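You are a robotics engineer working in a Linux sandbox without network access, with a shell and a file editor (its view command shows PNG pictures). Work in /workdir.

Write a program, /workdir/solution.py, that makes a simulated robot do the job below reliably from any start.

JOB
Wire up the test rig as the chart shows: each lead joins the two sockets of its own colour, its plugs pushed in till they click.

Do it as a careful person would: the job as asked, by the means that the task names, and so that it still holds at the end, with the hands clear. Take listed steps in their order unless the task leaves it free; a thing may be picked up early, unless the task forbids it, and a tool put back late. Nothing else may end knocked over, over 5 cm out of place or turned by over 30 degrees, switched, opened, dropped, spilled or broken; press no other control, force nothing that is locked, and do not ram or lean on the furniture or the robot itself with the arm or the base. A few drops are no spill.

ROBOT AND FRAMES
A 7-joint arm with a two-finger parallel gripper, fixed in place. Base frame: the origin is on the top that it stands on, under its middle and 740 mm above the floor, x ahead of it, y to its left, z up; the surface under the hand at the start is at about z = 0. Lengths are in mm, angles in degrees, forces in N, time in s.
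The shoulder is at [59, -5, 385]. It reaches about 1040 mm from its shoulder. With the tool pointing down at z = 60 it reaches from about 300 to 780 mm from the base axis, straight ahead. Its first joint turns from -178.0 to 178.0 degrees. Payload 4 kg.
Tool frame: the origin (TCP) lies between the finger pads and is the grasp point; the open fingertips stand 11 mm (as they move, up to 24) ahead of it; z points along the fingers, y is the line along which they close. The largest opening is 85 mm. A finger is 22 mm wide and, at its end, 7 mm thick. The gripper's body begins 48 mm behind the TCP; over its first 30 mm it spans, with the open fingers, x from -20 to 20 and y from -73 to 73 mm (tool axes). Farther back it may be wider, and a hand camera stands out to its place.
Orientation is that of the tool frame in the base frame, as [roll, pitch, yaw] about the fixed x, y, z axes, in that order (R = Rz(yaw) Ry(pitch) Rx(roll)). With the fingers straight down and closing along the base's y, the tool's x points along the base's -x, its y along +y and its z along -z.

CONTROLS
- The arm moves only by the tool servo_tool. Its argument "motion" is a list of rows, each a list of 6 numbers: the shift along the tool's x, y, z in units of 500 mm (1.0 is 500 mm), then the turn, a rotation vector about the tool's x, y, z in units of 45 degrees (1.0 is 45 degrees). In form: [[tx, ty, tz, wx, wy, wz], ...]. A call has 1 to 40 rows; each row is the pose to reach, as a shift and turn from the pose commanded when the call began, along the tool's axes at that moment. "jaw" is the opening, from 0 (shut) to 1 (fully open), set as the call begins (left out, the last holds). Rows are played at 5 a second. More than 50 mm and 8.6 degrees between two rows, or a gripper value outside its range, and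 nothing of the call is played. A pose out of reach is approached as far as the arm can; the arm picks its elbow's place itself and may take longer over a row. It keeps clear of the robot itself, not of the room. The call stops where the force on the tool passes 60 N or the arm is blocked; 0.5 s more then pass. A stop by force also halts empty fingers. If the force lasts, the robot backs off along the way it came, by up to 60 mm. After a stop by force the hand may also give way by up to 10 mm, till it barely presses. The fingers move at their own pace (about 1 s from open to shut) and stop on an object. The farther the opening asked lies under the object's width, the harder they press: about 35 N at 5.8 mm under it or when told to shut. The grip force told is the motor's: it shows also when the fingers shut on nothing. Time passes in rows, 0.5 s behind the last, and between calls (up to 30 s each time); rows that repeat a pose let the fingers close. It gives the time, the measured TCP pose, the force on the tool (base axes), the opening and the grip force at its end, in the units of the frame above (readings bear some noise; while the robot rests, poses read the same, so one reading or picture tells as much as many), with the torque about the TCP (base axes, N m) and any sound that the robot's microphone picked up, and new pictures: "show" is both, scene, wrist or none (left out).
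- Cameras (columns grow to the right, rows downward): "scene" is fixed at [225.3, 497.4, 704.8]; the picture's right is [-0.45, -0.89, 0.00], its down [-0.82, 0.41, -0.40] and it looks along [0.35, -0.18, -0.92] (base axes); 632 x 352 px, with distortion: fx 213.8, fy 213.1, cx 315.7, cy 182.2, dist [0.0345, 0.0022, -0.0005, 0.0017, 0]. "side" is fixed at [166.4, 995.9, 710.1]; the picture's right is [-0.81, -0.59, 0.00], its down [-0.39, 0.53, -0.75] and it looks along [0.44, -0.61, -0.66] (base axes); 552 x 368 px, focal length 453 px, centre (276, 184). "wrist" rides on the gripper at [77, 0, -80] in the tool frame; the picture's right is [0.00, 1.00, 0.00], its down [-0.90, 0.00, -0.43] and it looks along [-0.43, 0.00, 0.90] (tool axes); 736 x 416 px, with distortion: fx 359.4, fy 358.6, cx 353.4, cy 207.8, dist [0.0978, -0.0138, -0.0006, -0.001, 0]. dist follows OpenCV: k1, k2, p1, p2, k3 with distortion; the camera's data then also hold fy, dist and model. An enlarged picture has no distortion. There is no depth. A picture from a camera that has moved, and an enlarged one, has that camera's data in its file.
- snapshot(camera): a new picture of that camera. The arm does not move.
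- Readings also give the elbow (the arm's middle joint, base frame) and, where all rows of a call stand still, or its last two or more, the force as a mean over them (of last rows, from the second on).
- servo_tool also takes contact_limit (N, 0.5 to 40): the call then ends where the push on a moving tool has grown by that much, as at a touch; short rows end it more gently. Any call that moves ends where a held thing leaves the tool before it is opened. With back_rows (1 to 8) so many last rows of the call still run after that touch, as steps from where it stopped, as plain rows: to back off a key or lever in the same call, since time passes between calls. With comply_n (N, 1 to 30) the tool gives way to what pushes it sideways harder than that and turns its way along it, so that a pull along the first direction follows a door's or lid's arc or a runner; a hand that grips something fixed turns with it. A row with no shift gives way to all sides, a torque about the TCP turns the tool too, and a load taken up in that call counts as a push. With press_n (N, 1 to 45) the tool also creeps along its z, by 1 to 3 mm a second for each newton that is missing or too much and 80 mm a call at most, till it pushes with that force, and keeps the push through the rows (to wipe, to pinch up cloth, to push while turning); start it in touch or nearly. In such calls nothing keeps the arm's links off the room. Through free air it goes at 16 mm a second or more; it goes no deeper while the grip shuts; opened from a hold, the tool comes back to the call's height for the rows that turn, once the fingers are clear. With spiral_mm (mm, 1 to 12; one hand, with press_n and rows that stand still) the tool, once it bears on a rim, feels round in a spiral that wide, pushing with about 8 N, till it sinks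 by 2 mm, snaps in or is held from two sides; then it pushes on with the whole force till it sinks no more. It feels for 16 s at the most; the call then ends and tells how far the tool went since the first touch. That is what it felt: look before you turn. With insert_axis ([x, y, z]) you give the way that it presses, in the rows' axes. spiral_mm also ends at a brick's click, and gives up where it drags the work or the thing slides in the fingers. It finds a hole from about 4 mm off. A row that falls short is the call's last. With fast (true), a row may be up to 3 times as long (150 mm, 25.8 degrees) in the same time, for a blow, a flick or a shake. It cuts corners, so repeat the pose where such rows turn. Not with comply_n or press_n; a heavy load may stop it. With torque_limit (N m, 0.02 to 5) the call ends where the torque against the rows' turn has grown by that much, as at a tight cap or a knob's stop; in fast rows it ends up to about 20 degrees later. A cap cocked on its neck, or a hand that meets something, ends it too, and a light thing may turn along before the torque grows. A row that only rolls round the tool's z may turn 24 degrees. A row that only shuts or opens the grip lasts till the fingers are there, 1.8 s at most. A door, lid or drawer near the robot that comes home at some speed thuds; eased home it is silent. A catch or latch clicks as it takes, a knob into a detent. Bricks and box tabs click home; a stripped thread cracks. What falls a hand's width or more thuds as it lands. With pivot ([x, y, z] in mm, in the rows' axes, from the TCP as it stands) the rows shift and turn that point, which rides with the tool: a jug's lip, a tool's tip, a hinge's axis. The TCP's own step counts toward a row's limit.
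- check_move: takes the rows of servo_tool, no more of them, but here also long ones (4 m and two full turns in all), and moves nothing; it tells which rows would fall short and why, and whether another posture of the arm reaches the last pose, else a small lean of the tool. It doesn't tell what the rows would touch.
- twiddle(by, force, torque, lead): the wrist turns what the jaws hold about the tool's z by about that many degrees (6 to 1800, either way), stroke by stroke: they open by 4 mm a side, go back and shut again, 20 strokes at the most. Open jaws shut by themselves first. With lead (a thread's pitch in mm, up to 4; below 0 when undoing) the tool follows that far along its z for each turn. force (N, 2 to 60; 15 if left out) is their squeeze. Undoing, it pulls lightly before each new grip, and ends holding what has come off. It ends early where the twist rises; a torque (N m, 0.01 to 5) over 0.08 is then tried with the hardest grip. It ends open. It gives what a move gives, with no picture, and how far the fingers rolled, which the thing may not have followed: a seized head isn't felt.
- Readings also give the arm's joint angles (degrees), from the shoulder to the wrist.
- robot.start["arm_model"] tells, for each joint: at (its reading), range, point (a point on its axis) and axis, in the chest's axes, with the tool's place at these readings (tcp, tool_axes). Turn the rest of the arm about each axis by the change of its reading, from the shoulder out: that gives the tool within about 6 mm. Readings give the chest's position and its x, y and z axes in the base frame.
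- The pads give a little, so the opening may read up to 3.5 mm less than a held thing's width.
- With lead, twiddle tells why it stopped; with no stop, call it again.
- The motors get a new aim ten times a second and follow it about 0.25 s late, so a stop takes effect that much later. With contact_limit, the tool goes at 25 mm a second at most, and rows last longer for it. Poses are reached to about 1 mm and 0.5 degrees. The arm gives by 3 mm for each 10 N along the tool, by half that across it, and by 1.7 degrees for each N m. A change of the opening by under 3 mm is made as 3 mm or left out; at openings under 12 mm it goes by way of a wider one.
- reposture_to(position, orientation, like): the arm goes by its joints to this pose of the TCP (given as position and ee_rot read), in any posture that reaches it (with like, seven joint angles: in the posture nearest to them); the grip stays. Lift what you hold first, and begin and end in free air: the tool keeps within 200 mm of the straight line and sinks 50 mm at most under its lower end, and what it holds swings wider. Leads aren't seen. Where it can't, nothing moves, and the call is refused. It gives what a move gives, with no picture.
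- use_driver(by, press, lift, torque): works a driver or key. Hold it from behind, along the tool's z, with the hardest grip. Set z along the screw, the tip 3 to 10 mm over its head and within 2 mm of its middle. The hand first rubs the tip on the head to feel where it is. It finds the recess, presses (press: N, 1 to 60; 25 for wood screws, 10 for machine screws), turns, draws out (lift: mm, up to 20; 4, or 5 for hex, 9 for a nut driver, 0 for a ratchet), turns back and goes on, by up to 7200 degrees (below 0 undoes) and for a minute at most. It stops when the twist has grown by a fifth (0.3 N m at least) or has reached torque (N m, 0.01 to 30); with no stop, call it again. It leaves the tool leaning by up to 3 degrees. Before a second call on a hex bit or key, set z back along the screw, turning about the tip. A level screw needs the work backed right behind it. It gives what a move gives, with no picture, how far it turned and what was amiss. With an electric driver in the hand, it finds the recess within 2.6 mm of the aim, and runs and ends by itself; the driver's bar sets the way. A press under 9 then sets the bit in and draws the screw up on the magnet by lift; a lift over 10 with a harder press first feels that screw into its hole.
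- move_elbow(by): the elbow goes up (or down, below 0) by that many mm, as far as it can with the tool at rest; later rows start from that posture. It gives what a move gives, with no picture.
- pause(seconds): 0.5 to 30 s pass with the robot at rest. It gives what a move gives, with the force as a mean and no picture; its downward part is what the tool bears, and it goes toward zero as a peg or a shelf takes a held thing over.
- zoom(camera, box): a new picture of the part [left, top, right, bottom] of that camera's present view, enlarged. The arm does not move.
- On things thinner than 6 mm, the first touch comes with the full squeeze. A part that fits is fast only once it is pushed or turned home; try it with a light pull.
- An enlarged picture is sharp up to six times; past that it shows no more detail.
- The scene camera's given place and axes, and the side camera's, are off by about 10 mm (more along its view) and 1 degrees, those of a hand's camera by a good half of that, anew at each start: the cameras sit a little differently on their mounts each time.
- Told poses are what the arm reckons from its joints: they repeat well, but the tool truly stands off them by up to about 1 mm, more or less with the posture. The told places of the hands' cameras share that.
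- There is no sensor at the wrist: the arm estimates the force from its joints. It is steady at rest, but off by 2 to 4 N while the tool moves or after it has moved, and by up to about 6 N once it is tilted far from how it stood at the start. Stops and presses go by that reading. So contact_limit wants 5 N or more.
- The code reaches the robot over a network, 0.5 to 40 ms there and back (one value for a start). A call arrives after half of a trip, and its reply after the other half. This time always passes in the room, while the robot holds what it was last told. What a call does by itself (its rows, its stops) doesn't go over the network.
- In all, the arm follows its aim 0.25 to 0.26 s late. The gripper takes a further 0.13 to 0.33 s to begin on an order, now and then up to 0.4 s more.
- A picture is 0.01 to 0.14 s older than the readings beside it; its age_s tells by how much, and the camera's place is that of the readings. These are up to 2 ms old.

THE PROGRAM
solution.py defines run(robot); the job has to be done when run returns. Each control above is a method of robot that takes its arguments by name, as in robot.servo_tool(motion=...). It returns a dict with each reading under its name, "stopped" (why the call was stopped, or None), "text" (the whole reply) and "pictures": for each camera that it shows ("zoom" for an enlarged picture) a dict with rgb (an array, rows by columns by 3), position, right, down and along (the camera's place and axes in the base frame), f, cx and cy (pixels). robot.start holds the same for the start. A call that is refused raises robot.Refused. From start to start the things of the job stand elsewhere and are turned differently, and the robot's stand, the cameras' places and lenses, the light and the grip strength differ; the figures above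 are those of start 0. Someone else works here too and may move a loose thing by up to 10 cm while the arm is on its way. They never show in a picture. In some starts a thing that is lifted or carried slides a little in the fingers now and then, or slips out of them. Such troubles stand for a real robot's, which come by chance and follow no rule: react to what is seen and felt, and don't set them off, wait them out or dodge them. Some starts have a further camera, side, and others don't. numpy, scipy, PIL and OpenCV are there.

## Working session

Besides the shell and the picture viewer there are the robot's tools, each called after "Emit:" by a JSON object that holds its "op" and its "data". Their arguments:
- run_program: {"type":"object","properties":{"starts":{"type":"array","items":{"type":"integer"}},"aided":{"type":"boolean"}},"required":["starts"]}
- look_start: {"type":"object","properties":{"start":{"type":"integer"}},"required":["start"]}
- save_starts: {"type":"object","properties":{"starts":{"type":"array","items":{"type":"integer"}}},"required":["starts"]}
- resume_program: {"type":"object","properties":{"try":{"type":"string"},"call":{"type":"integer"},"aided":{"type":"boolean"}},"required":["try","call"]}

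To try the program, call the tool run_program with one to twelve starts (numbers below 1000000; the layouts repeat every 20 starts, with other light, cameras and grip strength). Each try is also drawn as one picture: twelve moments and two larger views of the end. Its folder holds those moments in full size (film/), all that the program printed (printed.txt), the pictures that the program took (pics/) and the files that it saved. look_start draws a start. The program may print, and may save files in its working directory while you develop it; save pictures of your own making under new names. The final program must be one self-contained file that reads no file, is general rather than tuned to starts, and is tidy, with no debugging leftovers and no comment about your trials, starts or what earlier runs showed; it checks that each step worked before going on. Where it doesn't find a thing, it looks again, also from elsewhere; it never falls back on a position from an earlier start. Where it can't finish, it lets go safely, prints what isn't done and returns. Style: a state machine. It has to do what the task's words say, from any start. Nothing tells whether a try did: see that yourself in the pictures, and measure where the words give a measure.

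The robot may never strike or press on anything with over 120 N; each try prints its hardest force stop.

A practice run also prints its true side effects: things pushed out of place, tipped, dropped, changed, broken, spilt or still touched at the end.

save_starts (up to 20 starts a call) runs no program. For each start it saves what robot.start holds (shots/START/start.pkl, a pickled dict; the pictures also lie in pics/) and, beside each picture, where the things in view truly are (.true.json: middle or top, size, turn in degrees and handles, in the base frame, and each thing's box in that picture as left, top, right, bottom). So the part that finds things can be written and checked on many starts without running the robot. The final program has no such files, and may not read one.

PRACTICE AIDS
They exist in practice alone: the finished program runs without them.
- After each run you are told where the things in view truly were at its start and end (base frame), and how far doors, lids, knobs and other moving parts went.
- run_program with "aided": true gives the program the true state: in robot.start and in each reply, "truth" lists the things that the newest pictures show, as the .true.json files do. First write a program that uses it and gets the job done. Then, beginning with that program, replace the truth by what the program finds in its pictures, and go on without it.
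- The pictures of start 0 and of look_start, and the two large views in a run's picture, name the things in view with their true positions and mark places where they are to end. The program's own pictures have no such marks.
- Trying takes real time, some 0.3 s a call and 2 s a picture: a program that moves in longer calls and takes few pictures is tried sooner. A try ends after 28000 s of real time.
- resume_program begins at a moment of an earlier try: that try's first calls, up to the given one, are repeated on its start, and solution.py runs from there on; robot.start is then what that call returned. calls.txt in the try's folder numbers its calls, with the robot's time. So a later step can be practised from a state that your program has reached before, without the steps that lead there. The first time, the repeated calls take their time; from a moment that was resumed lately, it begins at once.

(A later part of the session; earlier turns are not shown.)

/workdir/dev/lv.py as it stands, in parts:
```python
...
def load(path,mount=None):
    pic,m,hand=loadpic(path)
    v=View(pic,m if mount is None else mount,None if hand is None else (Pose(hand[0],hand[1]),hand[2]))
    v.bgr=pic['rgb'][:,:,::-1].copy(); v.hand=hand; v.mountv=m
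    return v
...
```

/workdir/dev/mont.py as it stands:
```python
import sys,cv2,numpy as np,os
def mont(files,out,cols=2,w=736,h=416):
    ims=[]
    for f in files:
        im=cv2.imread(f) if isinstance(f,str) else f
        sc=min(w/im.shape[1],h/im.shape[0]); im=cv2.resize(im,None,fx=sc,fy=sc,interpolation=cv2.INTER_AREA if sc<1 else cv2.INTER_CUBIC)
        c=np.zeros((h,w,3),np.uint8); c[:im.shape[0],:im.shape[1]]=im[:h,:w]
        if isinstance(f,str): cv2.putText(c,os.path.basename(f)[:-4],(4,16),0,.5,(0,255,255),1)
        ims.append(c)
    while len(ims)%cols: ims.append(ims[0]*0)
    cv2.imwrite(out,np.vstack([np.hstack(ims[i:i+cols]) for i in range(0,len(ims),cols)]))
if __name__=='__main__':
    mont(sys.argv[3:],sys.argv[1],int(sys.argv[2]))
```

View /workdir/dev/a.png

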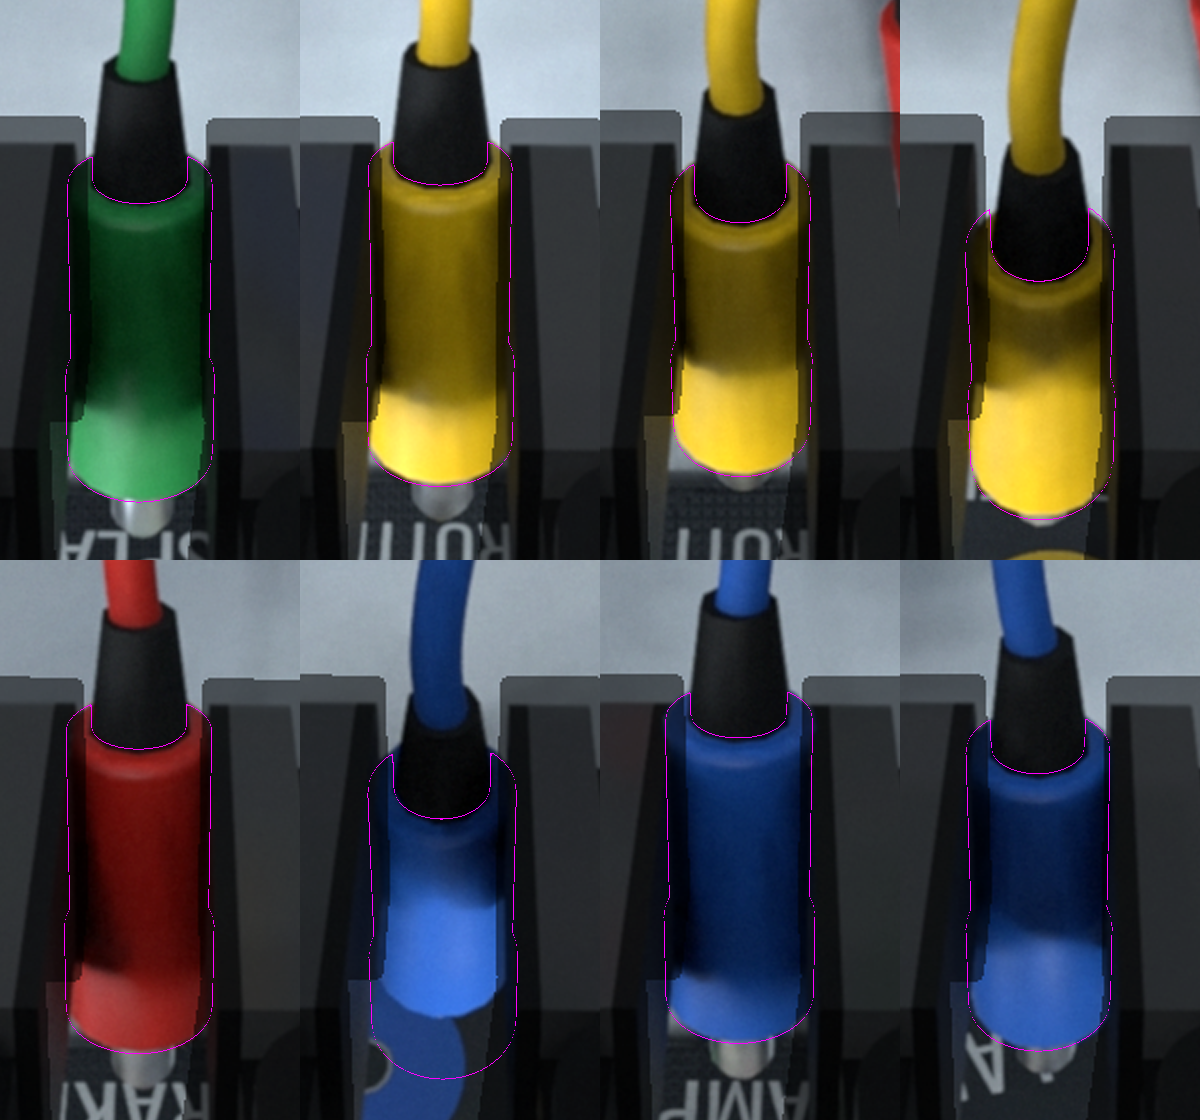

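```bash
cd /workdir && python3 - <<'EOF'
import sys; sys.path.insert(0,'dev')
import pickle,cv2,numpy as np
from mont import mont
ims=[]
for s in range(20):
    im=pickle.load(open(f'shots/{s}/start.pkl','rb'))['pictures']['side']['rgb'][:,:,::-1].astype(np.float32)
    im=np.clip(im*150/np.percentile(im,90),0,255).astype(np.uint8); cv2.putText(im,str(s),(5,25),0,.8,(0,255,255),2); ims.append(im)
mont(ims,'dev/a.png',4,480,320)
EOF
```

```text
(no output)
```

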